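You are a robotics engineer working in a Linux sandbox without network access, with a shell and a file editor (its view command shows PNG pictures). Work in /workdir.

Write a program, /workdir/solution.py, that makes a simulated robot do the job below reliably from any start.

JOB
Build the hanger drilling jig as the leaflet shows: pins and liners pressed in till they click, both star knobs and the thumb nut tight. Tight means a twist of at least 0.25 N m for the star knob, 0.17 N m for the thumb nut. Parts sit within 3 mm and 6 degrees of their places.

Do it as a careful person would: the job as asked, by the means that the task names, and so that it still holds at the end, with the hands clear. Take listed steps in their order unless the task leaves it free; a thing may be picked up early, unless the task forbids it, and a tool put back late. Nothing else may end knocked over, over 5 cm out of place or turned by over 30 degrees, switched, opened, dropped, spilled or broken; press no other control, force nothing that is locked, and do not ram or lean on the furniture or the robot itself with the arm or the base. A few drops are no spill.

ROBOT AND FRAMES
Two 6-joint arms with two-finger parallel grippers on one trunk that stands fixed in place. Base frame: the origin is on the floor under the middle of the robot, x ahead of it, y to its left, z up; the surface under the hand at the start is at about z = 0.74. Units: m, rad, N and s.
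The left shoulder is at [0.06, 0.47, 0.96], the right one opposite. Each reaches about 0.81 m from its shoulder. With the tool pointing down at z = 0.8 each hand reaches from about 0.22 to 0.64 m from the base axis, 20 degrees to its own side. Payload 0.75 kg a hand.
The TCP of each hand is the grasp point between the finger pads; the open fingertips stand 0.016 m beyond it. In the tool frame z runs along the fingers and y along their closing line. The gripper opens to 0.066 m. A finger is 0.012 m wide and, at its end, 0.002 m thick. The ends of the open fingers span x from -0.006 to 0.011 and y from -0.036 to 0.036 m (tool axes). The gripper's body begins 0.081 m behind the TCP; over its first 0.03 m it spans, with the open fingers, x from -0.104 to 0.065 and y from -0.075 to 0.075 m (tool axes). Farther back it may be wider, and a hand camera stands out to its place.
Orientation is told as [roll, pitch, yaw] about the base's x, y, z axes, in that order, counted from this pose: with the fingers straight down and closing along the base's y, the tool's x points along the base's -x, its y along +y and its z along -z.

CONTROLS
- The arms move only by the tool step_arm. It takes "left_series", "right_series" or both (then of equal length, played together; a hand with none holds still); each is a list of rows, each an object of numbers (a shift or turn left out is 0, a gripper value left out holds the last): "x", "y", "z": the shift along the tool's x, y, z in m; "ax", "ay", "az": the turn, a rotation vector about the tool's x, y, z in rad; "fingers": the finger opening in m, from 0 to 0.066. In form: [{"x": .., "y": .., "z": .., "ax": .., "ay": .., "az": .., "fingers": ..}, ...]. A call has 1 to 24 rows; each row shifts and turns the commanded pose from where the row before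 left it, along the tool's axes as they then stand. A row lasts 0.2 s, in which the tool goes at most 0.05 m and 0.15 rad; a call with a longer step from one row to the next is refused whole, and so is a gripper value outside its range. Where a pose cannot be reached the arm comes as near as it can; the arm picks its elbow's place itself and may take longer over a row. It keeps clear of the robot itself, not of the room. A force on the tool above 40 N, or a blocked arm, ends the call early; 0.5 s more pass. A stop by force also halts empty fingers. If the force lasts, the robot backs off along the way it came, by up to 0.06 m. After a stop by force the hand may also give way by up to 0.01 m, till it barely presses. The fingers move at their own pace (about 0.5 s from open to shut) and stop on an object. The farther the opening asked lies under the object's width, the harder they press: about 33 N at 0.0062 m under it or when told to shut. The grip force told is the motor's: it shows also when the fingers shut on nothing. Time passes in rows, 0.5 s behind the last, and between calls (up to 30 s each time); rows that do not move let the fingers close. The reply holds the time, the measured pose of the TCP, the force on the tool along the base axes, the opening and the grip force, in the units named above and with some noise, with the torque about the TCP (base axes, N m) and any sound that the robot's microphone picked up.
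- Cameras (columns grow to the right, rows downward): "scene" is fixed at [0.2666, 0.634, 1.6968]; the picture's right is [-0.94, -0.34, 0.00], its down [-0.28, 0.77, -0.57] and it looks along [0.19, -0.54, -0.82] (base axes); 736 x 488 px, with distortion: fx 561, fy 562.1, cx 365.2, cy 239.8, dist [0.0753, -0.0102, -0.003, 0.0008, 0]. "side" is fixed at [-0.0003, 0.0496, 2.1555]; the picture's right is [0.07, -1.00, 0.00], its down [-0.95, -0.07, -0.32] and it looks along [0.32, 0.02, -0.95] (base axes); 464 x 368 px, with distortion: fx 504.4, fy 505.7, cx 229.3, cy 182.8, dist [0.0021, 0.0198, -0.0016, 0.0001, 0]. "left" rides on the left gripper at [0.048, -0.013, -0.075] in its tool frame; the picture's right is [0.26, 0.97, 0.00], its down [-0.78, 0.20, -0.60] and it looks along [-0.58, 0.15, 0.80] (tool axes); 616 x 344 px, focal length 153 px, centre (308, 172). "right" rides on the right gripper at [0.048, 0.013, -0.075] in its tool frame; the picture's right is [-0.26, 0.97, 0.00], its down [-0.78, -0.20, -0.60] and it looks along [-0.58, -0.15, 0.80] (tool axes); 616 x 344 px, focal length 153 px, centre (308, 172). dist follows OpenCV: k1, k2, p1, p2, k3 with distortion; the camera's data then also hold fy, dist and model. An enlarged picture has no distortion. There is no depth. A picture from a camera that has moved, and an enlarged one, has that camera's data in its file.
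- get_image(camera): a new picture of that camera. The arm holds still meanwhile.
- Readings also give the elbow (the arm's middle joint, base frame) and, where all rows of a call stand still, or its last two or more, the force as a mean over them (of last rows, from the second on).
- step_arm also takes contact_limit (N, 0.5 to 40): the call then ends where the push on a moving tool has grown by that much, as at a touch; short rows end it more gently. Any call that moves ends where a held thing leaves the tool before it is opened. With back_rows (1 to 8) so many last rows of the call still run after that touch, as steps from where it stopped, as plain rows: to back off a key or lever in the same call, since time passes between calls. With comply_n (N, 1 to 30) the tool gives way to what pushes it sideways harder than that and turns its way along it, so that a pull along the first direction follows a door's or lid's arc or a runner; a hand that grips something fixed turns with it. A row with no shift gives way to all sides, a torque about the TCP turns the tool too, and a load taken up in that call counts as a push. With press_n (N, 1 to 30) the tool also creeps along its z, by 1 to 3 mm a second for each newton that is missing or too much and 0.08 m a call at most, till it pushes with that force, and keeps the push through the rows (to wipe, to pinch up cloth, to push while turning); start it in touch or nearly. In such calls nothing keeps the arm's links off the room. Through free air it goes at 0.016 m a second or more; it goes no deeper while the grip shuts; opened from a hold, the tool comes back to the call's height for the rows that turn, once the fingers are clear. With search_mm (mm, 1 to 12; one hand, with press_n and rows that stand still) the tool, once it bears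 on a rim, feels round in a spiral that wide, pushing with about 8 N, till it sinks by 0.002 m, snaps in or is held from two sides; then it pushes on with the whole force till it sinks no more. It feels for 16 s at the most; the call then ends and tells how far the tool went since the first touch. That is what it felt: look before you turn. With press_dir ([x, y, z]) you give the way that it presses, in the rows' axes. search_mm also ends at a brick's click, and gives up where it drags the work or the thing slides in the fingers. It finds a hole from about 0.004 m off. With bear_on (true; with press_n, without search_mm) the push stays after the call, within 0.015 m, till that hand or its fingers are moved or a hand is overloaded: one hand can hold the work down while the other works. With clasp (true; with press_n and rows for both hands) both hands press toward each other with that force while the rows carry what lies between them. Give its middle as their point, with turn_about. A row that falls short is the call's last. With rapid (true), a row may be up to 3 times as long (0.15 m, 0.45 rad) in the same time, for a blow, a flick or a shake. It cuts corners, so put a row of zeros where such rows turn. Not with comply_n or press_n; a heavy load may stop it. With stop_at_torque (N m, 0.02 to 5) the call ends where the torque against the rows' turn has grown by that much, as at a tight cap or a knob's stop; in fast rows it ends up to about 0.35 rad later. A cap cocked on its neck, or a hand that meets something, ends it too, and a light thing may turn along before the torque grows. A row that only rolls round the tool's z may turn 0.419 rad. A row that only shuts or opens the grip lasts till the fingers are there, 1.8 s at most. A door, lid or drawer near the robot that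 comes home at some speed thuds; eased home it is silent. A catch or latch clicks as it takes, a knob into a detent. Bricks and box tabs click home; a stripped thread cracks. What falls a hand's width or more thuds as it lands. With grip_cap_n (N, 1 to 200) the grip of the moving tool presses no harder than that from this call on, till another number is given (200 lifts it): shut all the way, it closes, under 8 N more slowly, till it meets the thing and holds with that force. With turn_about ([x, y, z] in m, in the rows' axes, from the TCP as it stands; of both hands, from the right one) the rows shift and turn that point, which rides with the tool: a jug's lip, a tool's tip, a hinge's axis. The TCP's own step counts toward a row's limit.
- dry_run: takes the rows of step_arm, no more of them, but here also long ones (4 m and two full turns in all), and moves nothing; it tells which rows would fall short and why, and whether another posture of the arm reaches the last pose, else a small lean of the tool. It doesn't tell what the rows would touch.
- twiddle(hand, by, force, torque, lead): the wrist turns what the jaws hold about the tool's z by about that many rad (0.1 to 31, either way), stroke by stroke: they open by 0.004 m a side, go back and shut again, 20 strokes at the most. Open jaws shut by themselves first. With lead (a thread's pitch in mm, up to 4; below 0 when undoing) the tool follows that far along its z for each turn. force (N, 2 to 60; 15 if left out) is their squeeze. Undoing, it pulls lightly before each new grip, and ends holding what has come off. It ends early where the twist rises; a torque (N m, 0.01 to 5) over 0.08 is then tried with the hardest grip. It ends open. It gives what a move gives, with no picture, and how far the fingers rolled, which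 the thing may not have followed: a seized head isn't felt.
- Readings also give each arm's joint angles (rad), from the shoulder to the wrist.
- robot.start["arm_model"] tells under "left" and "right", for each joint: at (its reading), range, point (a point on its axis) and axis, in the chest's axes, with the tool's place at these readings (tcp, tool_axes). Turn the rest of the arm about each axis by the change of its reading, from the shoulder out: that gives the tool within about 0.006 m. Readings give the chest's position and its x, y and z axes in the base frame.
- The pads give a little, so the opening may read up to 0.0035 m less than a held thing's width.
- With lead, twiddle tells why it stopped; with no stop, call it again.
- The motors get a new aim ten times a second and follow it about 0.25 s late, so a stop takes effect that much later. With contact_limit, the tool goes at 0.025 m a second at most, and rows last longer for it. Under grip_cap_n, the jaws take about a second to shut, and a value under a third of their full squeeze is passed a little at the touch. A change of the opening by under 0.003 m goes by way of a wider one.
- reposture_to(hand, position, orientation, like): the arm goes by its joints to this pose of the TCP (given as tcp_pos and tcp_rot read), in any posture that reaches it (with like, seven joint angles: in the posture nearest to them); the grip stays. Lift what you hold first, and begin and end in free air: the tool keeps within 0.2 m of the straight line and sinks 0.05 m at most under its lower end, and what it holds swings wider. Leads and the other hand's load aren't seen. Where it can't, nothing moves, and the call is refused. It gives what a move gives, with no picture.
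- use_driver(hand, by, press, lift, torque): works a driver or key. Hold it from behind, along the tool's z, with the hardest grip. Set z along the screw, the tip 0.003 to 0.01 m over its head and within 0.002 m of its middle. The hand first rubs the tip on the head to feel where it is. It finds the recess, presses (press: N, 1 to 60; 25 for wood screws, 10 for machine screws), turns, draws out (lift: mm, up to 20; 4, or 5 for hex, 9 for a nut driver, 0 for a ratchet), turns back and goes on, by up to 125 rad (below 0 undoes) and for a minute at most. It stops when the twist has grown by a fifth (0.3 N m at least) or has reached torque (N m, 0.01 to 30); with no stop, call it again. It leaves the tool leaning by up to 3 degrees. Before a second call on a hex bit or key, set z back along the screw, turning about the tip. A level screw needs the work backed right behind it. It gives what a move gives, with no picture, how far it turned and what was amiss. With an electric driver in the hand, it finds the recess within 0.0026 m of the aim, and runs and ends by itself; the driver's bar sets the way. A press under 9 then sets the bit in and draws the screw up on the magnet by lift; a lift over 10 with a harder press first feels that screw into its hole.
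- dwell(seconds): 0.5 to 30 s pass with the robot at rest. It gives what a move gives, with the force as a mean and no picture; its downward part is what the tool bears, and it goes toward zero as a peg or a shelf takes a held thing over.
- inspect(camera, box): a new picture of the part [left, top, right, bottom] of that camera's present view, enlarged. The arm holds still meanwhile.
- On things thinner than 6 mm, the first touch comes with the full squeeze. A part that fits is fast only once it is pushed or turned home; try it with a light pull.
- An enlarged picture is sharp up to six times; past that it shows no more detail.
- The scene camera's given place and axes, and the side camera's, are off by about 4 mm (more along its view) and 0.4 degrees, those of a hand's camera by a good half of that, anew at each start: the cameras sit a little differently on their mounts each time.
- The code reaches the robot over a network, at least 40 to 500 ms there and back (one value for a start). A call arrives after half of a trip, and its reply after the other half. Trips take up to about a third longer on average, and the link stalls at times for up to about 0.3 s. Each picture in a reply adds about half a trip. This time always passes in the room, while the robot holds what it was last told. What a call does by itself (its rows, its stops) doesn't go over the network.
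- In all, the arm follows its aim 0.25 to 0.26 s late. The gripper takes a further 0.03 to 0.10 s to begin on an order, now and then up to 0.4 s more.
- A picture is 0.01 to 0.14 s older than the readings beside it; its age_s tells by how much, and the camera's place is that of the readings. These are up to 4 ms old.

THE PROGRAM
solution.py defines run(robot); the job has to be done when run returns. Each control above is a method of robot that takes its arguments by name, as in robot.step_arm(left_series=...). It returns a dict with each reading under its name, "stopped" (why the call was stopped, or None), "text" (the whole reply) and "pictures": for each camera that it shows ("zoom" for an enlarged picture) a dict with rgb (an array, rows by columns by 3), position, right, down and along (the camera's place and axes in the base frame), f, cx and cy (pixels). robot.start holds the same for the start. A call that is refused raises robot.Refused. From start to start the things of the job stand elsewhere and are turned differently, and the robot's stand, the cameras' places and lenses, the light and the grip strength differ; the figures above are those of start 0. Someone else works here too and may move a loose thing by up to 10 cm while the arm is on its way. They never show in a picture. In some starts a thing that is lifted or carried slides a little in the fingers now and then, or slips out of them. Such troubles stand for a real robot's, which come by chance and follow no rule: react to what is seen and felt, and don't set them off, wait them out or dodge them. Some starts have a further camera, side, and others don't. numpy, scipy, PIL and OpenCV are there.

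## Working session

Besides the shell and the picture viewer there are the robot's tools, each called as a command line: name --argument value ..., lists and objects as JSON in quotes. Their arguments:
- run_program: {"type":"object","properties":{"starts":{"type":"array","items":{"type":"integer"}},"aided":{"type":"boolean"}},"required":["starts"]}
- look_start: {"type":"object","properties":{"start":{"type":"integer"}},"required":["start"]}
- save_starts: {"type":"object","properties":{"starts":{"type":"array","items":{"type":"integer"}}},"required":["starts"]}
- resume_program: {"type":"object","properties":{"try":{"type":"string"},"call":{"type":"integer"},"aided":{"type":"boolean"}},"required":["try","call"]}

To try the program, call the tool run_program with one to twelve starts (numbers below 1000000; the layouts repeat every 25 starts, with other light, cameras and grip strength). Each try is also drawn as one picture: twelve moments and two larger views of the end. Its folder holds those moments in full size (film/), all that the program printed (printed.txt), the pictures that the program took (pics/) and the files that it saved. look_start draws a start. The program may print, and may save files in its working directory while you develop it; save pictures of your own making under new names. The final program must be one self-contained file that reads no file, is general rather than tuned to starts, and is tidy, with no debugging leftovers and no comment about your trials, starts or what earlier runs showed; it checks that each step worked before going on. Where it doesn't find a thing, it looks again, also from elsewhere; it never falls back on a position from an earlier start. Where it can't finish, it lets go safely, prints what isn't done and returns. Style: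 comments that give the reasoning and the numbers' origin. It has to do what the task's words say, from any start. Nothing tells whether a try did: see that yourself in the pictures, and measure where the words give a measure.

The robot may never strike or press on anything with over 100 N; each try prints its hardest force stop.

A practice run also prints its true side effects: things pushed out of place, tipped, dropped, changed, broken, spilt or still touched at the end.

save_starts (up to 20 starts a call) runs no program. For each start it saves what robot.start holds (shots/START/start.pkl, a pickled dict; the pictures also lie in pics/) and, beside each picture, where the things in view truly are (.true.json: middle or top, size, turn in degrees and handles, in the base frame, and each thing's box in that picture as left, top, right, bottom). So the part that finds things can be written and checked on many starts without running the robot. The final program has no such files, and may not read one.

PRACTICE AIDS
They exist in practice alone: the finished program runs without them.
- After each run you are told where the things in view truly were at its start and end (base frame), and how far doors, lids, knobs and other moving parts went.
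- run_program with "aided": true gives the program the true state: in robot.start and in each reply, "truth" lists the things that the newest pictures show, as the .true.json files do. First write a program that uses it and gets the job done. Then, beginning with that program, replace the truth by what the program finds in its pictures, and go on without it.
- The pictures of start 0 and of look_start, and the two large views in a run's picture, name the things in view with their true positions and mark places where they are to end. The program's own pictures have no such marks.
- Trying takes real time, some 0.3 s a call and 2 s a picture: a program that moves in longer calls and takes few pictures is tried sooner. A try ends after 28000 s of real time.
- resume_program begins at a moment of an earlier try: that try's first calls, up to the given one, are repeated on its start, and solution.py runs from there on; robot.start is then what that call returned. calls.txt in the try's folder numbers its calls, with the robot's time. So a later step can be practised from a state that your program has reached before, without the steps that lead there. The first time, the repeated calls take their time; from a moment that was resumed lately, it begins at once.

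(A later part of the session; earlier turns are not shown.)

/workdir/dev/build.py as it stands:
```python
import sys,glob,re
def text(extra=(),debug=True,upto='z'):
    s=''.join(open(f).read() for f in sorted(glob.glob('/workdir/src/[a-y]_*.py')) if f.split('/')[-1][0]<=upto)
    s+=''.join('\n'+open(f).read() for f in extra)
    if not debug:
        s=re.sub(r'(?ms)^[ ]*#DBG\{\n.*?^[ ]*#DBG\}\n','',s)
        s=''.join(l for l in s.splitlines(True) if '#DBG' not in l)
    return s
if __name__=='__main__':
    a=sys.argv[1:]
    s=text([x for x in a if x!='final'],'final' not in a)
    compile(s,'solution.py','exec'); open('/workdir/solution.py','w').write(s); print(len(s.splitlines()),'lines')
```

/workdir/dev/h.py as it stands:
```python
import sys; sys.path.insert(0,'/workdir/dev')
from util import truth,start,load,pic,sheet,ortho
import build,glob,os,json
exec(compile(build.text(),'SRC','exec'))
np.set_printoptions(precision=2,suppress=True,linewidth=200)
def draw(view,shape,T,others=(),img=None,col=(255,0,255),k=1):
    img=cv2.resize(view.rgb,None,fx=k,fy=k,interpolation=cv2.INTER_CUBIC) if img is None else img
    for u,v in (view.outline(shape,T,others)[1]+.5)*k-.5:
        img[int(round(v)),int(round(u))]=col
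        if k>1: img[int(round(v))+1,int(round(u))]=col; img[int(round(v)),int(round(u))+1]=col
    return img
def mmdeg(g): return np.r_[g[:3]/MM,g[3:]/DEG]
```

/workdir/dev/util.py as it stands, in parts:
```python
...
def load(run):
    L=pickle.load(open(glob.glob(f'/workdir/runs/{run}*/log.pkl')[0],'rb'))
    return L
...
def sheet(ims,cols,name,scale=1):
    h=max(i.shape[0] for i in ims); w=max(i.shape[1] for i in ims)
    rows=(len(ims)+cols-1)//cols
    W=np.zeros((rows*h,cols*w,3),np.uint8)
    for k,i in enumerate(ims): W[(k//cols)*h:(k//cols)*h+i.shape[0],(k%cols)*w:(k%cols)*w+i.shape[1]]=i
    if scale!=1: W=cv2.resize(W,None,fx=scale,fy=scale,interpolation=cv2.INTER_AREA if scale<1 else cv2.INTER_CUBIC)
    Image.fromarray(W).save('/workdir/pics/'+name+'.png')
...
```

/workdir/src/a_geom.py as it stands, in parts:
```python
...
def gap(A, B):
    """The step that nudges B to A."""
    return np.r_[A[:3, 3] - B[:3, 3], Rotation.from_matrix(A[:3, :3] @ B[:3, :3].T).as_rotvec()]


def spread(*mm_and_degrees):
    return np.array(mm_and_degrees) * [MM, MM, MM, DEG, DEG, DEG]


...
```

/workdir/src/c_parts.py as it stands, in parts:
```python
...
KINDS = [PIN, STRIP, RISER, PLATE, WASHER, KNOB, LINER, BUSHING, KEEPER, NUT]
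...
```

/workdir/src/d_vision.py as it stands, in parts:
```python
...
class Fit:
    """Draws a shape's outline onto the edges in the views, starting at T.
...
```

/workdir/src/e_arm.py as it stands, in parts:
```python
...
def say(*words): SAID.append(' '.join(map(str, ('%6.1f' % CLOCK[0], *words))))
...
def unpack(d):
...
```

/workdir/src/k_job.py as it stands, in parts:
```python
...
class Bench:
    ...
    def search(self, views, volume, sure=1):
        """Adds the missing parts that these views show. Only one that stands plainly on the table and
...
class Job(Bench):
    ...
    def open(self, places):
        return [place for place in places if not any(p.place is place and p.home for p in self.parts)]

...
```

```bash
cd /workdir/runs && sed -n 66,135p 035_start202/say.txt | cut -c1-175
```

```text
 381.9     peck [0.  0.5] from [-0.2  0.8 80. ] [ 0.1  0.5 79.4 -0.3 -0.4  0.1] F [-10.2   6.4   8.6] M [ 1.3  0.8 -0.3] w 25.7
 381.9    truth [0.518, 0.155, 0.858] -90.0 4
 385.2     peck [1.2 0.2] from [ 0.9 -0.3 80.5] [ 2.3 -1.1 79.3 -0.5 -0.5  0.3] F [10.8 -7.2 13.5] M [2.5 3.7 0.7] w 25.7
 385.2    truth [0.519, 0.154, 0.858] -89.0 4
 392.0     peck [-1.5  0. ] from [-2.2  0.5 83.5] [-1.2 -0.2 79.3 -0.2 -0.4  0.1] F [-3.4  3.  10.4] M [1.5 0.9 0.3] w 25.7
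 394.7   held [-0.4 -0.8 -0.2  0.8 -0.5 -1. ] 0.74 182 or [-4.8 -0.2 -2.5  0.2 -6.4 -0.2] 0.82 opening 25.7
 394.7   holder [-0.  -0.3 -0.  -0.  -0.   0.2] 0.66 189
 401.4     peck [1.2 1.2] from [-1.1  1.1 81.3] [ 2.  -1.  81.3 -1.  -1.   0.3] F [-16.    9.3   5.6] M [-0.6 -0.4  0.4] w 25.7
 407.3     peck [1.2 1.5] from [-4.2  4.  73.5] [ 2.1 -0.6 84.7 -0.9 -0.8  0.3] F [-4.1  2.7  7.9] M [0.6 0.9 0.6] w 25.7
 413.2     peck [1.5 1.5] from [-2.3  2.2 80.7] [ 3.7 -1.9 89.9 -1.4 -1.7  0.4] F [-12.3   6.9   5.8] M [0.2 1.2 0.3] w 25.7
 420.6     peck [-1.2 -1.5] from [-2.1 -2.1 88.4] [-1.1 -3.6 80.7 -0.9 -0.7  0.3] F [ 7.9 -4.7 10.6] M [1.7 3.6 0.2] w 25.7
 423.0   held [ 0.3 -0.1  0.9  0.2 -1.4 -0.3] 0.80 166 or [ 2.9 -0.1  2.6  0.3  1.2 -0.3] 0.89 opening 25.7
 423.0   holder [-0.3  0.   0.1 -0.   0.  -0. ] 0.12 124
 429.6     peck [1.2 1.8] from [-2.   2.3 79. ] [ 5.7 -1.6 89.  -1.4 -1.9  0.2] F [-4.6  3.   6.9] M [0.3 0.3 0.7] w 25.7
 436.0     peck [1. 2.] from [-0.4  2.7 84.5] [ 2.7 -0.2 82.1 -1.  -1.   0.1] F [-19.9  11.2   2.6] M [-1.3 -1.1 -0.9] w 25.7
 442.1     peck [-1. -1.] from [-4.5  0.6 74.9] [ 3.5 -4.8 92.4 -1.6 -2.  -0. ] F [-8.1  4.   4.7] M [-0.6 -1.3  0.8] w 25.7
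 449.0     peck [-1.2 -0.8] from [-0.4 -0.9 87.3] [ 1.4 -3.3 84.2 -1.  -1.1 -0.2] F [-19.6  13.1   4.6] M [-1.3 -0.7 -0.5] w 25.7
 451.4   held [ 0.1  0.  -0.2  0.   0.1  0. ] 0.87 160 or [ 0.1  0.  -0.2 -0.   0.1  0. ] 0.86 opening 25.7
 451.4 MISHAP the riser would not go in
 492.3 identify riser [394. 224. 765.] riser 1.0:0.88 riser -0.0:0.43
 492.3 MOVE riser left cost 0.3 
 499.6 pick riser left lean 5 q [ 0.7  0.2  2.3 -0.1  0.6  0.8] seen [-0.2  0.5 -0.2 -0.2 -0.   0. ] 0.80
 505.9   gripped 25.7 32.8 off [ 0.6 -1.1  1.2 -0.1 -0.1 -0. ]
 507.3   place cost 0.0
 513.6   held [ 0.3  0.4  0.8  0.1  0.9 -0. ] 0.47 211 or [-0.5  0.3  2.8  0.3 -3.5 -0.1] 0.79 opening 25.7
 513.6   holder [-0.3  0.  -0.1 -0.  -0.  -0. ] 0.76 199
 517.6     peck [0. 0.] from [ 0.3 -0.8 82. ] [-0.5 -0.2 69.3 -0.2  0.1 -0.1] F [ 2.  -1.   1.3] M [ 0.9  0.5 -0.6] w 25.7
 521.5     down [ 0.  -0.3  0.1 -0.2 -0.1  0.2] F [0.3 0.5 6.3] M [ 1.7  3.9 -0.4] w 25.7
 525.5     jiggled [ 0.1  0.1  0.6 -0.2  0.1  0.2] F [-1.9  2.6  0.4] M [-0.2  0.7 -0.8] w 25.7
 529.6   holder [-0.2 -0.  -0.1 -0.1  0.1  0.1] 0.77 333
 529.6   CHECK [ 0.   0.2 -0.1  0.1  1.2  0.4] 0.83 232
 529.6    truth [0.52, 0.155, 0.779] -90.0 0
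 529.6 MOVE riser left cost 9.4 
 535.7 pick riser left lean -44 q [0.4 0.6 1.6 0.7 1.3 0.7] seen [-1.4 -0.2 -0.2 -0.1  0.1  0.1] 0.75
 542.4   gripped 25.7 33.0 off [ 0.2  0.  -1.1 -0.   0.1  0.1]
 543.9   place cost 3.2
 545.1 MISHAP the left arm refused a move (it found no way there; nothing moved)
 583.3 identify riser [305. 170. 765.] riser 1.0:0.90 riser 0.0:0.35
 583.3 MOVE riser right cost 9.2 
 594.3 pick riser right lean 30 q [ 1.2  1.   0.8  0.   0.8 -0.2] seen [-0.9  0.  -0.2  0.   0.1 -0.9] 0.86
 603.8   gripped 25.7 32.8 off [ 0.1  1.6  0.5  0.2 -0.1  0.2]
 605.2   place cost 2.7
 610.5   held [-2.  -1.6  0.2 -0.   0.2 -0. ] 0.93 155 or [-0.7 -1.  -1.3  0.1  0.9  0.9] 0.70 opening 25.9
 610.5   holder [ 0.4  0.   0.3 -0.  -0.   0. ] 0.93 20
 617.9     peck [0. 0.] from [ 1.1 -0.5 80.2] [ 4.7 -0.2 77.8 -0.  -1.4 -0. ] F [10.3 14.6  5.7] M [-1.8  3.4  0.1] w 25.9
 617.9    truth [0.524, -0.015, 0.858] 90.0 1
 624.3     peck [-0.2  0.2] from [ 0.3  0.4 80.8] [ 0.9 -0.6 70.1 -0.5 -0.5  0.2] F [2.4 2.2 2.5] M [-1.5  2.1  0.3] w 25.9
 628.1     down [ 0.8 -0.   1.7 -0.6 -0.6  0.3] F [0.7 1.3 5.2] M [-1.   3.1  0.2] w 25.9
 632.2     jiggled [-1.1  0.1 -0.6  0.8  1.  -0.8] F [ 8.7 10.5  0.6] M [-0.3  2.3 -0.2] w 25.9
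 636.5   holder [ 0.3  0.5 -0.2  0.1  0.   0.1] 0.91 370
 636.5   CHECK [ 0.2 -0.1 -0.5  0.1  0.5 -0.5] 0.92 224
 636.5    truth [0.52, -0.015, 0.779] 90.0 0
 636.5 MOVE guide plate left cost 2.4 
 644.4 pick guide plate left lean 10 q [ 0.5  0.6  1.4 -0.2  0.9  1. ] seen [-0.2  0.2 -0.   0.1 -0.  -0. ] 0.81
 649.9   gripped 5.5 32.4 off [ 0.6  0.3  0.6 -0.1 -0.  -0.1]
 651.3   place cost 0.2
 656.6   held [-0.5  0.1  0.1 -0.1  0.   0.1] 0.87 417 or [-0.5  0.1  0.2 -0.1  0.1  0. ] 0.87 opening 5.5
 656.6   holder [ 0.1 -0.4  0.   0.  -0.  -0. ] 0.85 117
 662.1     peck [0. 0.] from [-0.3 -0.6 31.1] [ 1.2 -1.7 24.6 -0.4 -0.3 -0.1] F [ 1.2 -1.9  2.6] M [2.6 1.5 0.6] w 5.5
 664.2     down [ 0.2 -1.5  0.1 -0.4 -0.2  0.1] F [-11.5  10.3   1.3] M [-1.9 -2.1 -0.4] w 5.5
 668.2   holder [ 0.1 -0.2  0.3 -0.1  0.1 -0. ] 0.84 342
 668.2   CHECK [ 0.  -0.8  0.3 -0.6 -0.5 -0. ] 0.81 624
 668.2    truth [0.52, 0.069, 0.822] -90.0 0
 668.2 MOVE washer left cost 0.5 
 676.6 pick washer left lean 0 q [ 1.1  1.   0.8 -0.   1.3  1.8] seen [-0.7  0.3  0.1  0.  -0.   0.1] 0.72
 682.6   gripped 23.8 32.8 off [-1.1  0.9 -2.3  0.3  0.1 -0. ]
 684.0   place cost 0.0
 689.0   held [-0.4  0.3 -0.2 -0.1  0.1  0. ] 0.84 166 or [-0.4  0.3 -0.2 -0.2  0.2  0. ] 0.85 opening 23.8
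 689.0   holder [-0.3 -0.1  0.   0.   0.  -0. ] 0.76 141
 696.0     peck [0. 0.] from [ 0.6  0.3 20.7] [ 0.1 -0.1  8.7 -0.2 -0.2  0.1] F [ 2.9 -1.6  3.2] M [ 0.4  1.1 -0.9] w 23.8
```

```bash
cd /workdir/runs && sed -n 52,66p 035_start202/say.txt | cut -c1-175; cd ../dev; cat > t_held.py <<'E'
from h import *
run,t0,t1=sys.argv[1],float(sys.argv[2]),float(sys.argv[3])
L=load(run); ims=[]
for n in L:
    if n['tag'] in sys.argv[4].split(',') and t0<=n['t']<=t1:
        v=unpack(n['view']); k=[x for x in KINDS if x.name==n['kind']][0]
        img=draw(v,k.shape,n['T'],col=(255,0,255))
        if 'slid' in n: img=draw(v,k.shape,n['slid'],img=img,col=(0,255,0))
        img=draw(v,k.shape,n['was'],img=img,col=(255,255,0))
        ims.append(img)
sheet(ims,'held',cols=2)
E
grep -n "def sheet" -A12 util.py; OMP_NUM_THREADS=1 python3 t_held.py 035_start202 365 455 held
```

```text
 339.6     down [ 2.  -1.6  5.3 -0.2 -0.4 -0.1] F [ 5.  -5.3 12.2] M [ 1.5  3.2 -1.3] w 38.9
 343.6     jiggled [ 0.2 -1.6  5.4 -0.9  0.4  0.1] F [ 1.6 -0.7  5.1] M [ 0.4  3.  -0.6] w 38.9
 347.6     jiggled [-2.8 -1.2  0.5 -0.7  0.8  0.2] F [-3.9  3.7  2.9] M [-0.8  2.1  0. ] w 38.9
 351.1   holder [-0.2  0.   0.1  0.  -0.1  0. ] 0.88 676
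 351.1   CHECK [ 0.  -0.3  1.7  0.5 -0.4 -0.2] 0.94 174
 351.1    truth [0.52, 0.07, 0.752] -90.0 0
 351.1 MOVE riser left cost 1.1 
 358.4 pick riser left lean -5 q [0.3 0.  2.4 0.1 0.6 1.2] seen [-0.8  0.5 -0.  -0.2 -0.1  0. ] 0.77
 365.5   gripped 25.7 32.9 off [-0.7 -0.7  0.  -0.3  0.3 -0.1]
 366.9   place cost 0.0
 373.7   held [ 0.1  0.3 -0.1  0.3  0.  -0.2] 0.75 176 or [-3.1  1.4 -0.6 -1.1 -3.9  0.3] 0.83 opening 25.7
 373.7   holder [-0.2 -0.1 -0.4  0.   0.   0.2] 0.75 251
 377.8     peck [0. 0.] from [-0.2 -0.9 81.6] [ 1.  -1.5 79.4 -0.5 -0.4  0.2] F [10.  -6.1 13.6] M [3.  3.9 0.3] w 25.7
 377.8    truth [0.518, 0.153, 0.858] -89.0 4
 381.9     peck [0.  0.5] from [-0.2  0.8 80. ] [ 0.1  0.5 79.4 -0.3 -0.4  0.1] F [-10.2   6.4   8.6] M [ 1.3  0.8 -0.3] w 25.7
26:def sheet(ims,cols,name,scale=1):
27-    h=max(i.shape[0] for i in ims); w=max(i.shape[1] for i in ims)
28-    rows=(len(ims)+cols-1)//cols
29-    W=np.zeros((rows*h,cols*w,3),np.uint8)
30-    for k,i in enumerate(ims): W[(k//cols)*h:(k//cols)*h+i.shape[0],(k%cols)*w:(k%cols)*w+i.shape[1]]=i
31-    if scale!=1: W=cv2.resize(W,None,fx=scale,fy=scale,interpolation=cv2.INTER_AREA if scale<1 else cv2.INTER_CUBIC)
32-    Image.fromarray(W).save('/workdir/pics/'+name+'.png')
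33-def ray(p,uv):
34-    return np.array(p['along'])+np.array(p['right'])*(uv[0]-p['cx'])/p['f']+np.array(p['down'])*(uv[1]-p['cy'])/p['f']
35-def back(p,uv,z):
36-    d=ray(p,uv); o=np.array(p['position']); return o+d*(z-o[2])/d[2]
37-def tri(p1,u1,p2,u2):
38-    A=np.zeros((3,3)); b=np.zeros(3)Traceback (most recent call last):
  File "/workdir/dev/t_held.py", line 11, in <module>
    sheet(ims,'held',cols=2)
    ~~~~~^^^^^^^^^^^^^^^^^^^
TypeError: sheet() got multiple values for argument 'cols'
```

```bash
cd /workdir/dev; sed -i "s/sheet(ims,'held',cols=2)/sheet(ims,2,'held')/" t_held.py; OMP_NUM_THREADS=1 python3 t_held.py 035_start202 365 455 held
```

```text
(no output)
```

View /workdir/pics/held.png

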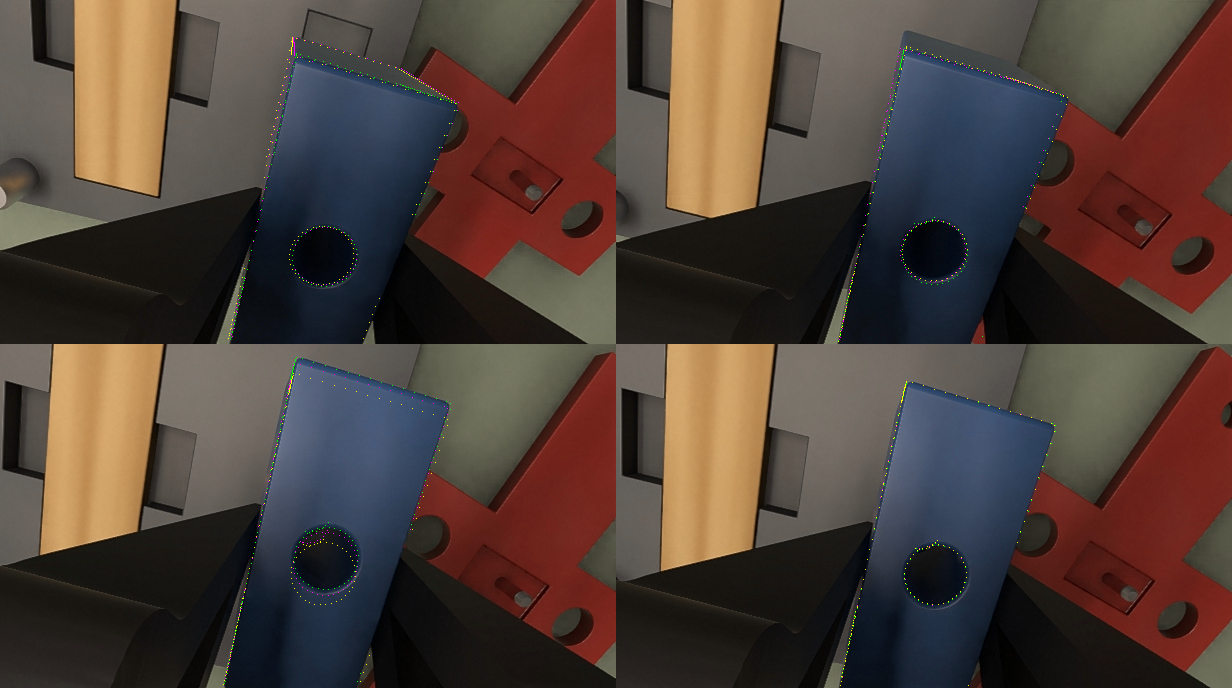

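```bash
cd /workdir/dev; cat > t_held2.py <<'E'
from h import *
for d in sorted(glob.glob('/workdir/runs/035_*/log.pkl')):
    L=pickle.load(open(d,'rb'))
    for n in L:
        if n['tag']=='held':
            v=unpack(n['view']); k=[x for x in KINDS if x.name==n['kind']][0]
            tiny=spread(*[1e-3]*6)
            a,b=(Fit([v],k.shape,n[key],tiny,reaches=(4,)) for key in ('T','slid'))
            g=mmdeg(gap(n['slid'],n['T']))
            if b.score>a.score+.03: print(d[23:26],'%6.0f'%n['t'],'%-8s'%k.name[-8:],'fit %.2f %3d slid %.2f %3d'%(a.score,a.count,b.score,b.count),'ev %.2f'%(((b.score-.3)*b.count)/((a.score-.3)*a.count)),g.round(1))
E
OMP_NUM_THREADS=1 python3 t_held2.py; grep -c held ../runs/035*/say.txt
```

```text
201   1299 liner    fit 0.39 165 slid 0.89 174 ev 7.01 [ 0.5  2.4 -0.5  0.1 -0.8  0. ]
202    395 riser    fit 0.72 181 slid 0.81 151 ev 1.01 [ 4.7  0.7  1.6  0.6 -5.9 -0.7]
202    423 riser    fit 0.80 166 slid 0.88 167 ev 1.15 [-2.9 -0.1 -0.9 -0.1  2.6 -0.1]
202    514 riser    fit 0.48 211 slid 0.78 218 ev 2.72 [ 1.  -0.1 -1.9 -0.2 -4.4  0.1]
202    876 tar knob fit 0.24 188 slid 0.65 202 ev -6.74 [ 2.4 -3.3 -0.1 -0.3  0.7 -1.9]
202   1274 eper bar fit 0.81 132 slid 0.87 132 ev 1.11 [-0.1  0.  -0.1 -0.1  1.   0.2]
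206    733 riser    fit 0.41 153 slid 0.87 154 ev 5.30 [ 1.  -0.1 -4.5  0.3 -1.8 -0.1]
206    858 de plate fit 0.36 449 slid 0.83 466 ev 8.77 [-1.5  2.2  0.5  7.4  7.1  3.4]
206    888 de plate fit 0.33 460 slid 0.82 495 ev 17.59 [-0.1  0.1 -5.3 -5.9 -5.3  1.9]
206   1595 eper bar fit 0.38 141 slid 0.87 138 ev 7.36 [-2.   0.  -3.   0.7 -0.3 -0.8]
207    654 riser    fit 0.46 202 slid 0.60 180 ev 1.68 [  8.6  -0.1 -10.    0.1 -12.7   0.3]
207   1574 tar knob fit 0.39 173 slid 0.72 174 ev 4.83 [ 1.2  1.1 -0.3 -1.1  0.  -0.8]
209    548 riser    fit 0.51 190 slid 0.71 198 ev 2.04 [ 0.7  0.  -3.7 -0.  -1.6  0.3]
209    719 de plate fit 0.76 409 slid 0.84 406 ev 1.16 [-0.2  0.6  0.3  1.   0.4  0.4]
209    833 tar knob fit 0.53 191 slid 0.64 189 ev 1.44 [-1.9 -1.4  0.8 -0.8  0.7 -0. ]
209   1322 bushing  fit 0.36 245 slid 0.84 218 ev 8.59 [ 5.7  5.  -2.1  1.3 -1.9  0.1]
210    433 riser    fit 0.84 188 slid 0.87 185 ev 1.05 [ 2.2  0.   0.8 -0.  -2.7  0.1]
210   1134 liner    fit 0.36 163 slid 0.84 170 ev 9.67 [ -2.3  -4.    1.8 -12.5   7.6   0.3]
210   1271 eper bar fit 0.76 120 slid 0.92 126 ev 1.39 [ 0.4  0.4 -0.3  1.2 -1.1 -0. ]
210   1342 humb nut fit 0.47 137 slid 0.78 132 ev 2.68 [ 1.1 -0.5 -1.3  0.5 -0.   0. ]
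../runs/035_start201/say.txt:17
../runs/035_start202/say.txt:22
../runs/035_start206/say.txt:24
../runs/035_start207/say.txt:14
../runs/035_start209/say.txt:24
../runs/035_start210/say.txt:20
```

```bash
cd /workdir/runs && awk '$1>640 && $1<700' 035_start207/say.txt | cut -c1-175; echo; grep -n -B32 -A3 "MISHAP the stop pin would" 035_start209/say.txt | cut -c1-175
```

```text
 645.4   gripped 25.5 33.4 off [ 0.1 -0.3  0.2 -0.1  0.  -0.2]
 647.0   place cost 0.0
 653.8   held [-0.   0.8  0.1 -0.7  0.4 -0.2] 0.43 197 or [ -8.5   1.   10.3  -0.8 -12.3  -0.2] 0.59 opening 25.5
 656.1     laid [ 7.7 -7.  13.8 -1.8 -0.6  0.4] F [-3.4  7.1 13.4] M [ 2.7 -2.4 -0.3] w 25.9
 658.3 MOVE riser right cost 3.0 
 665.8 pick riser right lean 15 q [ 1.2  0.8  1.  -0.3  1.1  1.3] seen [-4.9 -1.2 -0.1  0.1 -0.1  0.2] 0.84
 675.0   gripped 25.5 33.1 off [-0.3 -0.4 -1.6 -0.2  0.1 -0. ]
 676.6   place cost 0.4
 680.8   held [ 0.4 -0.6  0.1 -0.2  1.  -0. ] 0.85 187 or [ 0.4 -0.6  0.1 -0.2  1.  -0. ] 0.85 opening 25.5
 680.8   holder [-0.2  0.2  0.3 -0.  -0.   0.1] 0.75 182
 689.6     peck [0. 0.] from [-1.1 -0.7 82.8] [-0.1 -1.2 67.6 -0.5 -0.   0.3] F [3.2 2.9 1.9] M [-0.7  1.3  0.8] w 25.5
 693.4     down [ 0.7 -0.2 -0.1 -0.2 -0.3  0. ] F [2.  2.3 4.6] M [-1.3  3.5  0.7] w 25.5
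 697.5     jiggled [-0.3 -0.2 -0.5  0.5  0.6 -0.9] F [5.3 4.1 1.8] M [-1.4  0.5 -1.1] w 25.5

2-  42.1 misfit 0.55 8
3- 101.9 misfit 0.35 8
4- 135.1 identify liner [ 528. -283.  750.] liner 1.0:0.85 mb nut 1.0:0.52
5- 162.3 identify liner [ 680. -198.  750.] liner 1.0:0.83 mb nut 1.0:0.51
6- 206.9 identify mb nut [372. -66. 749.] mb nut 1.0:0.76 mb nut 0.0:0.29
7- 238.1 identify op pin [354.  78. 772.] op pin 1.0:0.76 op pin -1.0:0.31
8- 238.1 MOVE stop pin left cost 6.3 
9- 250.9 pick stop pin left lean 35 q [ 0.5  1.   0.8  0.2  0.7 -0.4] seen [ 0.6 -0.1  0.1 -0.  -0.  -0. ] 0.68
10- 261.8   gripped 14.7 20.2 off [ 0.6 -0.4  0.9 -0.1  0.1  0.2]
11- 263.4   place cost 1.9
12- 268.5   held [ 0.2 -0.1 -1.3  0.1 -0.3 -0.1] 0.80 138 or [ 0.2 -0.2 -1.6  0.1 -0.5 -0.1] 0.81 opening 14.7
13- 268.5   holder [ 0.3 -0.5  0.2 -0.  -0.   0. ] 0.80 269
14- 273.3     peck [0. 0.] from [-0.   0.8 13.3] [ 1.1 -2.5 11.6 -0.5 -0.2  0.1] F [-17.4   7.8   8.4] M [ 1.7  3.4 -0.5] w 14.7
15- 273.3    truth [0.591, 0.112, 0.778] -44.0 6
16- 281.4     peck [-0.8 -0.2] from [ 0.1 -1.1 16.8] [-0.3 -0.8  7.5 -0.3 -0.   0. ] F [-4.1  2.   7.7] M [ 1.2  1.7 -0.9] w 14.7
17- 281.4    truth [0.59, 0.114, 0.774] -44.0 3
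18- 286.7     peck [-1.   0.5] from [-0.8  1.  14.2] [ 0.9 -1.6 11.5 -0.5 -0.1  0.3] F [-16.8   8.3  10.8] M [0.9 0.3 0.7] w 14.7
19- 286.7    truth [0.591, 0.113, 0.778] -42.0 3
20- 290.5     peck [1.2 0.8] from [ 1.2  0.3 14.9] [ 3.7 -2.1 11.7 -0.9 -0.4  0.1] F [-16.2   6.9   9.3] M [1.1 1.2 0.7] w 14.7
21- 293.3   held [ 0.2 -0.2 -0.9  0.2  0.3 -0.2] 0.78 139 or [ 0.2 -0.2 -1.1  0.2  0.2 -0.2] 0.79 opening 14.7
22- 293.3   holder [ 0.  -0.2  0.6 -0.1 -0.  -0.1] 0.71 199
23- 300.6     peck [-1.8 -0.2] from [-1.9 -0.3 13.1] [-0.2  0.6  7.9 -0.3 -0.2 -0. ] F [-2.2  1.3  7.3] M [ 1.5  1.4 -0.9] w 14.7
24- 307.8     peck [1.  1.5] from [ 1.2  0.6 16.3] [ 3.6 -1.1 11.6 -1.  -0.4  0.3] F [ 3.2 -0.4  9.1] M [ 1.1  2.2 -0.5] w 14.7
25- 315.1     peck [0.2 2.2] from [-0.2  2.7 13.2] [ 0.4 -0.6  7.8 -0.3  0.  -0.2] F [-19.6   9.2   7.1] M [0.7 0.8 0.1] w 14.7
26- 319.7     peck [-1.2 -2. ] from [-1.  -1.2 14.3] [ 0.1 -1.6  7.6 -0.2  0.   0.1] F [-5.6  4.4  8. ] M [ 2.   1.8 -0.1] w 14.7
27- 322.5   held [ 1.4 -0.  -1.2  0.   3.3 -0.1] 0.79 140 or [ 1.5 -0.1 -1.3  0.1  3.6 -0.2] 0.79 opening 14.7
28- 322.5   holder [ 0.3 -0.1  0.7 -0.  -0.   0.1] 0.73 221
29- 329.5     peck [-2.2  1.5] from [-1.3  1.5 13.3] [-0.4  0.2  8.5 -0.4 -0.3  0.3] F [-6.3  3.2  6.4] M [ 1.2  2.5 -0.7] w 14.7
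30- 336.5     peck [1.8 2. ] from [ 1.1  2.  13.4] [ 4.8 -0.7 11.7 -0.7 -0.6  0.1] F [-15.7   7.1   8.9] M [ 1.4  2.  -0.3] w 14.7
31- 344.0     peck [ 1.  -2.5] from [ 1.9 -2.4 13.1] [ 4.1 -3.  11.8 -0.5 -0.3  0.4] F [-1.4  2.1  8.7] M [ 1.3  2.2 -0.6] w 14.7
32- 351.4     peck [-0.2 -3. ] from [ 0.4 -3.5 14.8] [ 3.2 -5.7 11.7 -0.8 -0.6  0.2] F [-16.8   7.9   8.4] M [0.7 0.4 0.6] w 14.7
33- 354.1   held [ 0.5 -0.2 -0.7  0.2  1.2 -0.3] 0.78 144 or [ 0.5 -0.2 -0.7  0.2  1.3 -0.3] 0.78 opening 14.7
34: 354.1 MISHAP the stop pin would not go in
35- 397.6 identify op pin [410.  39. 760.] op pin 1.0:0.74 op pin -1.0:0.25
36- 397.6 MOVE stop pin left cost 4.0 
37- 407.1 pick stop pin left lean -30 q [0.7 0.5 1.8 0.7 0.8 1.5] seen [-0.2 -0.3  0.1  0.   0.1  0.2] 0.82
```

```bash
cd /workdir/dev; cat > t_peck.py <<'E'
import glob,re,collections
depth={'stop pin':11.5,'backing strip':11.5,'riser':78.5,'guide plate':29.5,'washer':17.5,'liner':12.2,'bushing':19.3,'keeper bar':26.8}
R=collections.defaultdict(list);D=collections.defaultdict(list)
for f in sorted(glob.glob('/workdir/runs/03[5-9]*/say.txt')+glob.glob('/workdir/runs/0[4-9]*/say.txt')):
    for l in open(f):
        if m:=re.search(r'MOVE (.*) (left|right) cost',l): k=m[1]; R[k].append('|')
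        if ' peck ' in l: v=[float(x) for x in re.findall(r'\[([^\]]*)\]',l)[2].split()]; R[k].append('%.1f'%(v[2]-depth[k]))
        if ' down ' in l and 'MISHAP' not in l: D[k].append(re.findall(r'\[([^\]]*)\]',l)[0].split()[2])
for k in depth: print(k,re.sub(r'(\| )+','| ',' '.join(R[k]))); print('   down',*D[k])
E
python3 t_peck.py; grep -h -A7 " down " ../runs/035_start209/say.txt | head -24 | cut -c1-150
```

```text
stop pin | -1.1 -1.0 -1.1 -1.1 -1.5 -0.8 -5.1 | -5.9 | -5.8 | 0.0 -0.4 -3.7 0.2 -0.1 -0.1 -4.1 | -0.1 -0.8 -1.2 -0.8 -1.3 -1.6 -1.0 -4.1 | 0.5 -3.4 -3.5 -3.2 -5.1 | -3.9 -3.9 -0.4 -5.6 | 0.0 0.0 -5.8 | 0.1 -4.0 0.0 0.2 -3.6 0.1 -3.7 -3.9 -3.0 0.2 0.3 0.2 | 0.7 -3.7 -5.3 | 0.5 0.1 0.0 -4.0 -5.2 | -3.9 0.0 -5.5 | -5.9
   down 3.5 4.6 3.6 5. 5.1 5.5 5. 4.5 5.3 5.8 4.6 5.
backing strip | -8.5 | -5.3 | 0.0 0.3 -9.7 | -7.2 | 0.1 -10.5 | -6.9
   down 0.1 5.3 -0.1 -0.4 -0. -0.1
riser | 0.4 -7.8 | -9.7 | 0.9 0.9 0.8 0.8 2.8 6.2 11.4 2.2 10.5 3.6 13.9 5.7 | -9.2 | -0.7 -8.4 | -9.1 | -9.7 | -7.9 | -10.9 | -10.1 | -10.2 | -5.8 | 0.0 -7.5
   down 0.9 -0.4 0.1 1.7 1.4 -0.6 59.6 -0.1 0.8 0.1 61. 2.3
guide plate | -8.7 -8.8 | -4.9 | -5.2 -1.7 -0.1 -0.6 -2.0 -0.4 -10.0 | -0.6 -8.2 -1.1 -7.9 | -0.2 -8.4 -0.7 -10.1 | -6.2
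   down 12. 12.2 0.1 19.1 0.7 11.2 7.3 10.8 10. 19.5
washer | -7.4 | -9.5 | -8.8 | -9.2 | -10.4 | -10.2 | -7.6 | -9.9 | -7.8 | -11.4 | -7.6 | -10.1
   down -0.3 0.1 0.1 0.3 0.3 0.2 0.1 0.1 0.4 0.1 0. -0.4
liner | -8.5 | -9.8 | -8.2 | -10.1 | -10.0 | -8.9 | -10.7 | -7.6 | -0.3 -0.7 -2.0 -1.1 0.4 -7.7
   down 1.3 1.2 1.3 0.6 0.7 0.4 1. 1.3 2.3
bushing | -13.5 | -11.4 | -12.5 | -9.8 | -7.9 | -10.7 | -0.3 -9.4 | -11.2
   down 1. 0.4 -0.2 0.9 0.3 -0.1 0.1 0.7
keeper bar | -9.1 | -6.0 | -9.9 | -10.9
   down 0. -0.2 -0.6 -0.4
 440.3     down [ 0.9 -0.6  5.3 -0.3  0.1  0. ] F [-6.4  2.9  1.2] M [-1.1 -1.4 -0.5] w 14.7
 442.9     F9 [ 0.3 -0.8  3.4  1.6 -1.6 -1.7] F [-0.5 -1.4 16.6] M [-3.5  1.1  1.2]
 444.3    >> None ['heard: snap']
 444.3     F13 [-0.   1.1 -2.3  3.  -2.2 -2.4] F [ 9.9 -7.7 17. ] M [-3.   2.9  1.1]
 448.4   holder [-0.2  0.2  0.7 -0.1 -0.   0.2] 0.80 113
 448.4   CHECK [ 0.  -0.3  1.5 -0.2 -0.7  0. ] 0.78 149
 448.4    truth [0.59, 0.115, 0.766] 128.0 1
 448.4 MOVE stop pin left cost 5.9 
--
 515.8     down [ 1.5 -1.7  5.8 -0.3 -0.4 -0.1] F [-15.   13.6   7.4] M [ 1.7  2.3 -0.5] w 14.7
 517.2     F9 [ 1.7 -1.8  4.9 -0.2 -0.3 -0.2] F [ 1.3 -2.2 13. ] M [ 0.3  1.6 -0.4]
 518.6    >> None ['heard: snap']
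 518.6     F13 [-0.2  0.  -1.8  0.4  0.6  0.1] F [-5.   3.3 14.1] M [-2.  -2.1  0.6]
 522.6   holder [ 0.4 -0.1  0.8  0.  -0.2  0. ] 0.85 275
 522.6   CHECK [ 0.1 -0.1 -0.6 -0.3  0.2 -0. ] 0.64 150
 522.6    truth [0.59, 0.025, 0.766] -5.0 0
 522.6 MOVE riser left cost 6.0 [341.   0. 740.]
--
 586.6     down [-0.8  0.4 -0.   0.3  0.3  0.1] F [-16.5  17.3   5.9] M [-2.1 -1.1 -1.9] w 39.0
 591.2   holder [ 0.2 -0.3  0.4  0.  -0.1 -0. ] 0.87 611
 591.2   CHECK [ 0.2  0.   0.9 -0.2  0.1  0.3] 0.92 176
 591.2    truth [0.52, 0.07, 0.752] -90.0 0
 591.2 MOVE riser left cost 0.0 
 598.4 pick riser left lean 0 q [0.7 0.3 2.1 0.  0.7 0.9] seen [ 0.2  0.4 -0.1  0.1  0.   0. ] 0.76
```

```bash
cd /workdir/runs; for s in 201 206 207 209 210; do awk '/MOVE guide plate/{p=1} /MOVE washer/{p=0} p' 035_start$s/say.txt | grep -v "holder\|truth\|place cost\|gripped" | cut -c1-150; done; grep -h -A3 "down .* \(59.6\|61. \)" 035*/say.txt | cut -c1-150
```

```text
 767.4 MOVE guide plate left cost 0.0 
 776.0 pick guide plate left lean 0 q [0.1 0.5 1.7 0.  0.9 1.7] seen [ 1.  -0.2  0.2  0.1  0.1  0. ] 0.84
 794.5   held [-0.4 -1.1 -0.3 -0.  -0.2 -0.1] 0.85 511 or [-0.4 -1.1 -0.4 -0.1 -0.3 -0.1] 0.86 opening 5.3
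 803.3     peck [0. 0.] from [ 0.6  0.  31.9] [ 0.3 -0.8 20.8 -0.1 -0.   0.1] F [ 0.5 -1.1 -0.9] M [-0.1  1.   0. ] w 5.3
 805.6     down [ 1.8 -1.  12.  -0.2 -0.3  0.1] F [ 1.4 -1.5 15.1] M [2.2 4.8 0. ] w 5.3
 810.0     jiggled [ 1.9 -1.1 11.6 -0.7 -0.5 -0. ] F [0.4 0.7 8.4] M [ 1.8  4.  -0.7] w 5.3
 813.7   held [ 0.6 -0.1 -0.6 -0.4  0.4 -0. ] 0.83 514 or [ 0.6 -0.1 -0.6 -0.4  0.5 -0. ] 0.83 opening 5.3
 820.2     peck [0. 0.] from [-0.1 -0.3 32.1] [ 0.8 -1.  20.7 -0.2 -0.1 -0. ] F [ 1.8 -0.3 -0.8] M [0.6 0.8 0.3] w 5.3
 822.9     down [ 1.7 -1.1 12.2 -0.5 -0.6  0.1] F [ 4.1 -1.7 13.9] M [3.1 4.2 0.1] w 5.3
 827.4     jiggled [-0.8 -0.5  2.9 -0.1  0.1 -0.1] F [ 4.2 -2.1 -2. ] M [-0.2  1.8 -0.6] w 5.3
 831.5   CHECK [ 0.5 -0.  -0.2  0.2 -0.3  0.1] 0.79 699
 818.6 MOVE guide plate left cost 6.1 
 826.3 pick guide plate left lean 35 q [ 0.7  0.8  1.3 -0.7  1.1  1.8] seen [ 0.  -0.5 -0.3  0.  -0.   0. ] 0.82
 840.7   held [ 0.3 -0.9 -0.1 -0.2 -0.3 -0.6] 0.80 452 or [ 0.3 -0.9 -0.1 -0.2 -0.4 -0.6] 0.80 opening 5.5
 848.3     peck [0. 0.] from [-0.3  0.7 30. ] [ 2.  -0.8 24.3 -0.3 -0.8 -0.1] F [-0.2  2.   0.9] M [ 2.9  0.8 -0.2] w 5.6
 850.4     down [ 6.6 -2.6 19.1 -1.4 -1.9 -0.1] F [-3.   5.   9.5] M [ 1.9  1.8 -0.5] w 5.5
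 854.4     jiggled [ 5.8 -2.3 17.9 -1.5 -1.3 -0.2] F [ 8.6 -8.7  6.5] M [ 1.4  0.  -1.6] w 5.5
 857.9   held [ 0.2 -0.3 -0.3  0.   0.1  1.3] 0.36 451 or [ 2.1  0.1 -2.2 -1.7 10.4 -1.6] 0.83 opening 5.5
 865.4     peck [0. 0.] from [ 1.   0.5 33. ] [ 1.7  0.7 27.8 -0.4 -0.5  0.3] F [-2.2  4.4  4.9] M [1.2 2.9 0.6] w 5.5
 871.9     peck [-0.5 -0.2] from [-0.8 -0.2 31. ] [ 1.1 -3.1 29.4 -0.5 -0.9  0. ] F [-5.6  5.8  4.7] M [ 3.2  1.6 -0.3] w 5.5
 878.7     peck [-0.5  0.5] from [-0.3  0.9 31.3] [ 1.9 -0.6 28.9 -0.9 -0.5  0.4] F [-2.4  3.9  4. ] M [1.7 2.1 0.6] w 5.5
 885.5     peck [-1.  -0.5] from [ 1.5  1.1 31. ] [ 2.7  0.5 27.5 -0.8 -0.9  0.3] F [1.8 0.9 4.4] M [ 1.5  2.6 -0.6] w 5.4
 888.1   held [-0.3 -0.3 -0.1 -0.   0.2 -0.9] 0.32 461 or [ 3.6 -0.3  3.5 -1.3 -7.8 -2.2] 0.82 opening 5.0
 893.2     peck [-1.  -0.5] from [-0.5 -1.2 32.2] [ 0.9 -2.2 29.1 -0.7 -0.5  0.3] F [-8.4  7.9  4.4] M [1.  2.5 0.1] w 5.5
 899.5     peck [-1.2  0.8] from [-1.  -0.1 31.6] [-1.3  0.6 19.5 -0.2 -0.   0.1] F [ 0.7  0.2 -0.5] M [0.2 1.9 1. ] w 5.4
 902.2    >> stopped in row 5 (left hand): the force on the tool changed by as much as was asked; the commanded pose now lies on the row's line, as fa
 902.2     down [-0.4 -1.1  0.7 -0.1  0.3  0.2] F [-7.   6.  -0.9] M [-0.5 -2.3  0.9] w 5.4
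 907.0   CHECK [-0.  -0.6 -0.2 -0.3  0.2 -0.1] 0.84 599
 701.2 MOVE guide plate left cost 3.5 
 708.8 pick guide plate left lean 20 q [ 0.3  0.6  1.5  0.2  0.6 -0.4] seen [ 0.2 -0.3 -0.2 -0.1 -0.   0.1] 0.87
 723.4   held [ 0.7  0.3  0.2  0.1 -0.4  0.2] 0.86 413 or [ 0.7  0.3  0.2  0.1 -0.4  0.2] 0.86 opening 5.3
 730.2     peck [0. 0.] from [ 0.3 -0.9 33.5] [ 1.9 -3.6 28.9 -1.  -0.5 -0.1] F [ 5.3 -4.1  6.2] M [ 1.   1.3 -0.3] w 5.3
 737.0     peck [-0.2  0.5] from [ 0.3 -0.5 33.4] [ 0.1 -0.7 21.3 -0.4 -0.1  0. ] F [ 1.  -1.2 -0.3] M [1.1 1.3 0.8] w 5.3
 738.9     down [ 1.8 -1.3 11.2 -0.6 -0.4  0.1] F [-7.8  8.2 11.4] M [ 1.3  2.5 -0.6] w 5.3
 743.0     jiggled [ 1.4 -1.5 10.9 -0.6 -0.3 -0.2] F [-12.8  13.    4.1] M [-1.4  0.6 -1. ] w 5.3
 746.1   held [ 1.  -0.1 -1.2  0.1  0.9 -0.2] 0.86 416 or [ 1.  -0.1 -1.3  0.1  0.9 -0.2] 0.86 opening 5.3
 753.1     peck [-0.2  0.5] from [ 0.5 -0.1 30.9] [ 1.3 -1.2 28.4 -0.7 -0.6 -0.1] F [ 8.5 -7.   8.4] M [2.1 3.1 0.1] w 5.3
 759.9     peck [-0.8  0.5] from [-0.4  0.3 32.3] [-1.  -0.5 21.6 -0.4 -0.1  0.1] F [ 1.  -1.3  0.8] M [1.  1.4 0.8] w 5.3
 762.3     down [ 0.5 -1.4  7.3 -0.6 -0.4  0. ] F [-7.9  6.8  6.8] M [2.3 1.5 0.4] w 5.3
 766.4     jiggled [-1.  -0.7 -0.1 -0.6 -0.  -0.3] F [ 13.9 -13.3   1.3] M [ 0.6  1.2 -0.7] w 5.3
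 770.1   CHECK [-0.8 -0.8 -0.2 -0.3 -0.1 -0. ] 0.85 616
 675.3 MOVE guide plate left cost 2.7 
 683.2 pick guide plate left lean 10 q [ 0.3  0.5  1.7 -0.   0.7  0.1] seen [ 0.2 -0.   0.2  0.  -0.  -0. ] 0.78
 699.0   held [-0.1 -0.2  0.1  0.2 -0.2  0. ] 0.84 407 or [-0.1 -0.2  0.1  0.2 -0.3  0. ] 0.84 opening 5.6
 703.9     peck [0. 0.] from [-0.3 -0.9 31.6] [ 1.8 -2.  29.3 -0.7 -0.4 -0.1] F [-2.7  1.4  6.5] M [1.1 1.1 0.1] w 5.6
 709.1     peck [0.  0.5] from [ 0.5 -0.1 31.5] [ 0.2 -0.6 21.1 -0.2 -0.2  0.1] F [ 0.8 -2.1  0.2] M [0.8 1.2 0.9] w 5.6
 711.1     down [ 1.7 -2.3 10.8 -0.7 -0.4  0.1] F [ 1.  -0.7 10.7] M [2.7 2.8 0.7] w 5.8
 715.3     jiggled [ 0.8 -2.8  9.7 -1.  -0.4 -0.2] F [-5.8  5.3  4.5] M [ 0.2  1.9 -1.2] w 5.6
 718.6   held [ 1.8 -0.3 -2.7  0.4  0.3  0.1] 0.76 411 or [ 2.2  0.  -3.1 -0.1  1.2 -0.3] 0.85 opening 5.6
 726.3     peck [0.  0.5] from [-0.2 -0.3 32.4] [ 1.7 -2.9 28.8 -0.7 -0.5  0. ] F [ 7.6 -7.7  8.3] M [1.8 2.8 0.3] w 5.6
 732.0     peck [0.2 0.8] from [ 0.3 -0.  31.4] [-0.8  0.6 19.4  0.   0.3  0.1] F [-7.   6.2 -2.5] M [0.1 0.7 0.1] w 5.6
 734.0     down [ 2.2 -2.2 10.  -0.7 -0.5  0. ] F [ 0.8  0.1 10.6] M [ 1.7  3.6 -0.7] w 5.8
 738.2     jiggled [ 0.4 -1.4  2.2 -0.4 -0.1 -0. ] F [-8.1  7.3 -4.4] M [ 0.  -0.4 -1. ] w 5.4
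 742.1   CHECK [-0.  -0.3  0.3 -0.3 -0.3 -0.1] 0.79 631
 506.4 MOVE guide plate left cost 0.8 
 513.3 pick guide plate left lean 15 q [ 0.4  0.5  1.8 -0.1  0.6  0.3] seen [-0.1  0.  -0.2 -0.  -0.   0.1] 0.87
 528.4   held [ 0.   0.8  0.2  0.1 -0.7  0.2] 0.87 498 or [ 0.   0.9  0.2  0.1 -0.8  0.2] 0.87 opening 5.6
 535.7     peck [0. 0.] from [ 0.5  0.7 31.5] [ 2.1 -0.3 23.3  0.2 -1.  -0.3] F [ 4.1 -4.3  2.6] M [ 4.1  1.9 -0.1] w 5.8
 537.8     down [ 5.  -1.5 19.5 -0.3 -1.8 -0.5] F [-6.8  4.3 15.4] M [5.3 1.5 0. ] w 6.0
 542.0     jiggled [ 0.4  0.6  0.1 -0.3  0.5 -0.1] F [-4.8  4.6 -1.4] M [ 0.2  0.8 -0.8] w 5.6
 546.0   CHECK [ 0.1  0.5 -0.3 -0.1  0.  -0. ] 0.84 711
 615.8     down [ 2.9 -1.5 59.6 -0.9 -1.3 -0.1] F [-8.8  6.7 -2.8] M [-0.4 -1.5  0. ] w 25.5
 621.7     jiggled [ 0.1  0.4  1.9 -0.3  0.3 -0. ] F [-11.3   9.9  -0.7] M [-2.   0.2 -1.4] w 25.5
 625.4   holder [-0.2 -0.2  0.1 -0.1  0.1  0. ] 0.81 337
 625.4   CHECK [ 0.   0.1 -0.2 -0.  -0.2  0.6] 0.81 233
--
 442.0     down [ 1.6  0.2 61.  -0.3 -0.8  0.3] F [-12.9   7.9  -2.1] M [-1.2 -1.  -0.9] w 25.7
 447.9     jiggled [ 1.8 -0.4  0.2 -0.4 -0.2  0. ] F [ 4.3 -1.8  1.6] M [-0.1  1.2 -0.9] w 25.7
 452.3   holder [-0.1 -0.2  0.2  0.   0.   0.1] 0.75 349
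 452.3   CHECK [ 0.3 -0.2 -0.3  0.  -0.5 -0.4] 0.93 233
```

```bash
cd /workdir/dev; ls; cat x10.py; cat sub.py build.py; grep -n "plate" ../runs/035_start201/calls.txt | head -3; awk '$2>760 && $2<835' ../runs/035_start201/calls.txt | tr '\n' ';'
```

```text
base0.py
build.py
cal.pkl
common.py
data.py
dims.py
fake.py
found0.pkl
found1.pkl
found10.pkl
found11.pkl
found12.pkl
found13.pkl
found14.pkl
found15.pkl
found16.pkl
found17.pkl
found18.pkl
found19.pkl
found2.pkl
found3.pkl
found4.pkl
found5.pkl
found6.pkl
found7.pkl
found8.pkl
found9.pkl
h.py
head.py
kin.py
models.py
off.py
sub.py
t_12.py
t_cal.py
t_cal2.py
t_cal3.py
t_col.py
t_find.py
t_goal.py
t_hard.py
t_held.py
t_held2.py
t_leaf.py
t_map.py
t_mem.py
t_peck.py
t_plan.py
t_pock.py
t_rack.py
t_ref.py
t_ref2.py
t_ref3.py
t_sc.py
t_scn.py
t_share.py
t_st.py
t_sv.py
t_washer.py
t_why.py
util.py
vis.py
x1.py
x10.py
x11.py
x2.py
x3.py
x4.py
x5.py
x6.py
x7.py
x8.py
x9.py
def run(robot):
    spy = Spy(robot); job = Job(spy); things = {}
    def keep():
        for t in spy.last.get('truth', []): things[(t['name'], tuple(t['centre']))] = t
    try:
        for arm in job.arms: arm.swing(parked(arm))
        job.base = Part(BASE, find_base(spy)); job.fixed.add(job.base.skin); keep()
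        for arm in job.arms:
            job.use(arm)
            cal = calibrate(arm, job.base.T, job.fixed)
            views = survey(arm, job.fixed)
            note('survey', arm=arm.name, errors=arm.errors, base=job.base.T, views=[pack(v) for v in views], cal=[pack(v) for v in cal])
        note('truth', things=list(things.values()), start=robot.start['truth'])
    finally:
        dump()
def sub(f,a,b,n=1):
    f='/workdir/'+f; s=open(f).read(); assert s.count(a)>=1,(f,a); assert n!=1 or s.count(a)==1,('many',f,a); open(f,'w').write(s.replace(a,b))
import sys,glob,re
def text(extra=(),debug=True,upto='z'):
    s=''.join(open(f).read() for f in sorted(glob.glob('/workdir/src/[a-y]_*.py')) if f.split('/')[-1][0]<=upto)
    s+=''.join('\n'+open(f).read() for f in extra)
    if not debug:
        s=re.sub(r'(?ms)^[ ]*#DBG\{\n.*?^[ ]*#DBG\}\n','',s)
        s=''.join(l for l in s.splitlines(True) if '#DBG' not in l)
    return s
if __name__=='__main__':
    a=sys.argv[1:]
    s=text([x for x in a if x!='final'],'final' not in a)
    compile(s,'solution.py','exec'); open('/workdir/solution.py','w').write(s); print(len(s.splitlines()),'lines')
354 763.0 s step_arm;355 765.7 s step_arm;356 767.4 s dwell;357 768.1 s inspect;358 770.4 s reposture_to;359 772.6 s reposture_to;360 774.3 s reposture_to;361 776.0 s dwell;362 776.7 s inspect;363 779.2 s step_arm;364 781.2 s reposture_to;365 784.1 s step_arm;366 785.7 s step_arm;367 787.6 s step_arm;368 789.3 s reposture_to;369 791.3 s reposture_to;370 792.8 s reposture_to;371 794.5 s dwell;372 795.2 s inspect;373 798.3 s step_arm;374 799.6 s reposture_to;375 801.1 s reposture_to;376 803.3 s step_arm;377 805.6 s step_arm;378 810.0 s step_arm;379 811.9 s step_arm;380 813.7 s dwell;381 814.4 s inspect;382 816.6 s step_arm;383 818.0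 s reposture_to;384 820.2 s step_arm;385 822.9 s step_arm;386 827.4 s step_arm;387 829.8 s step_arm;388 831.5 s dwell;389 832.1 s inspect;
```

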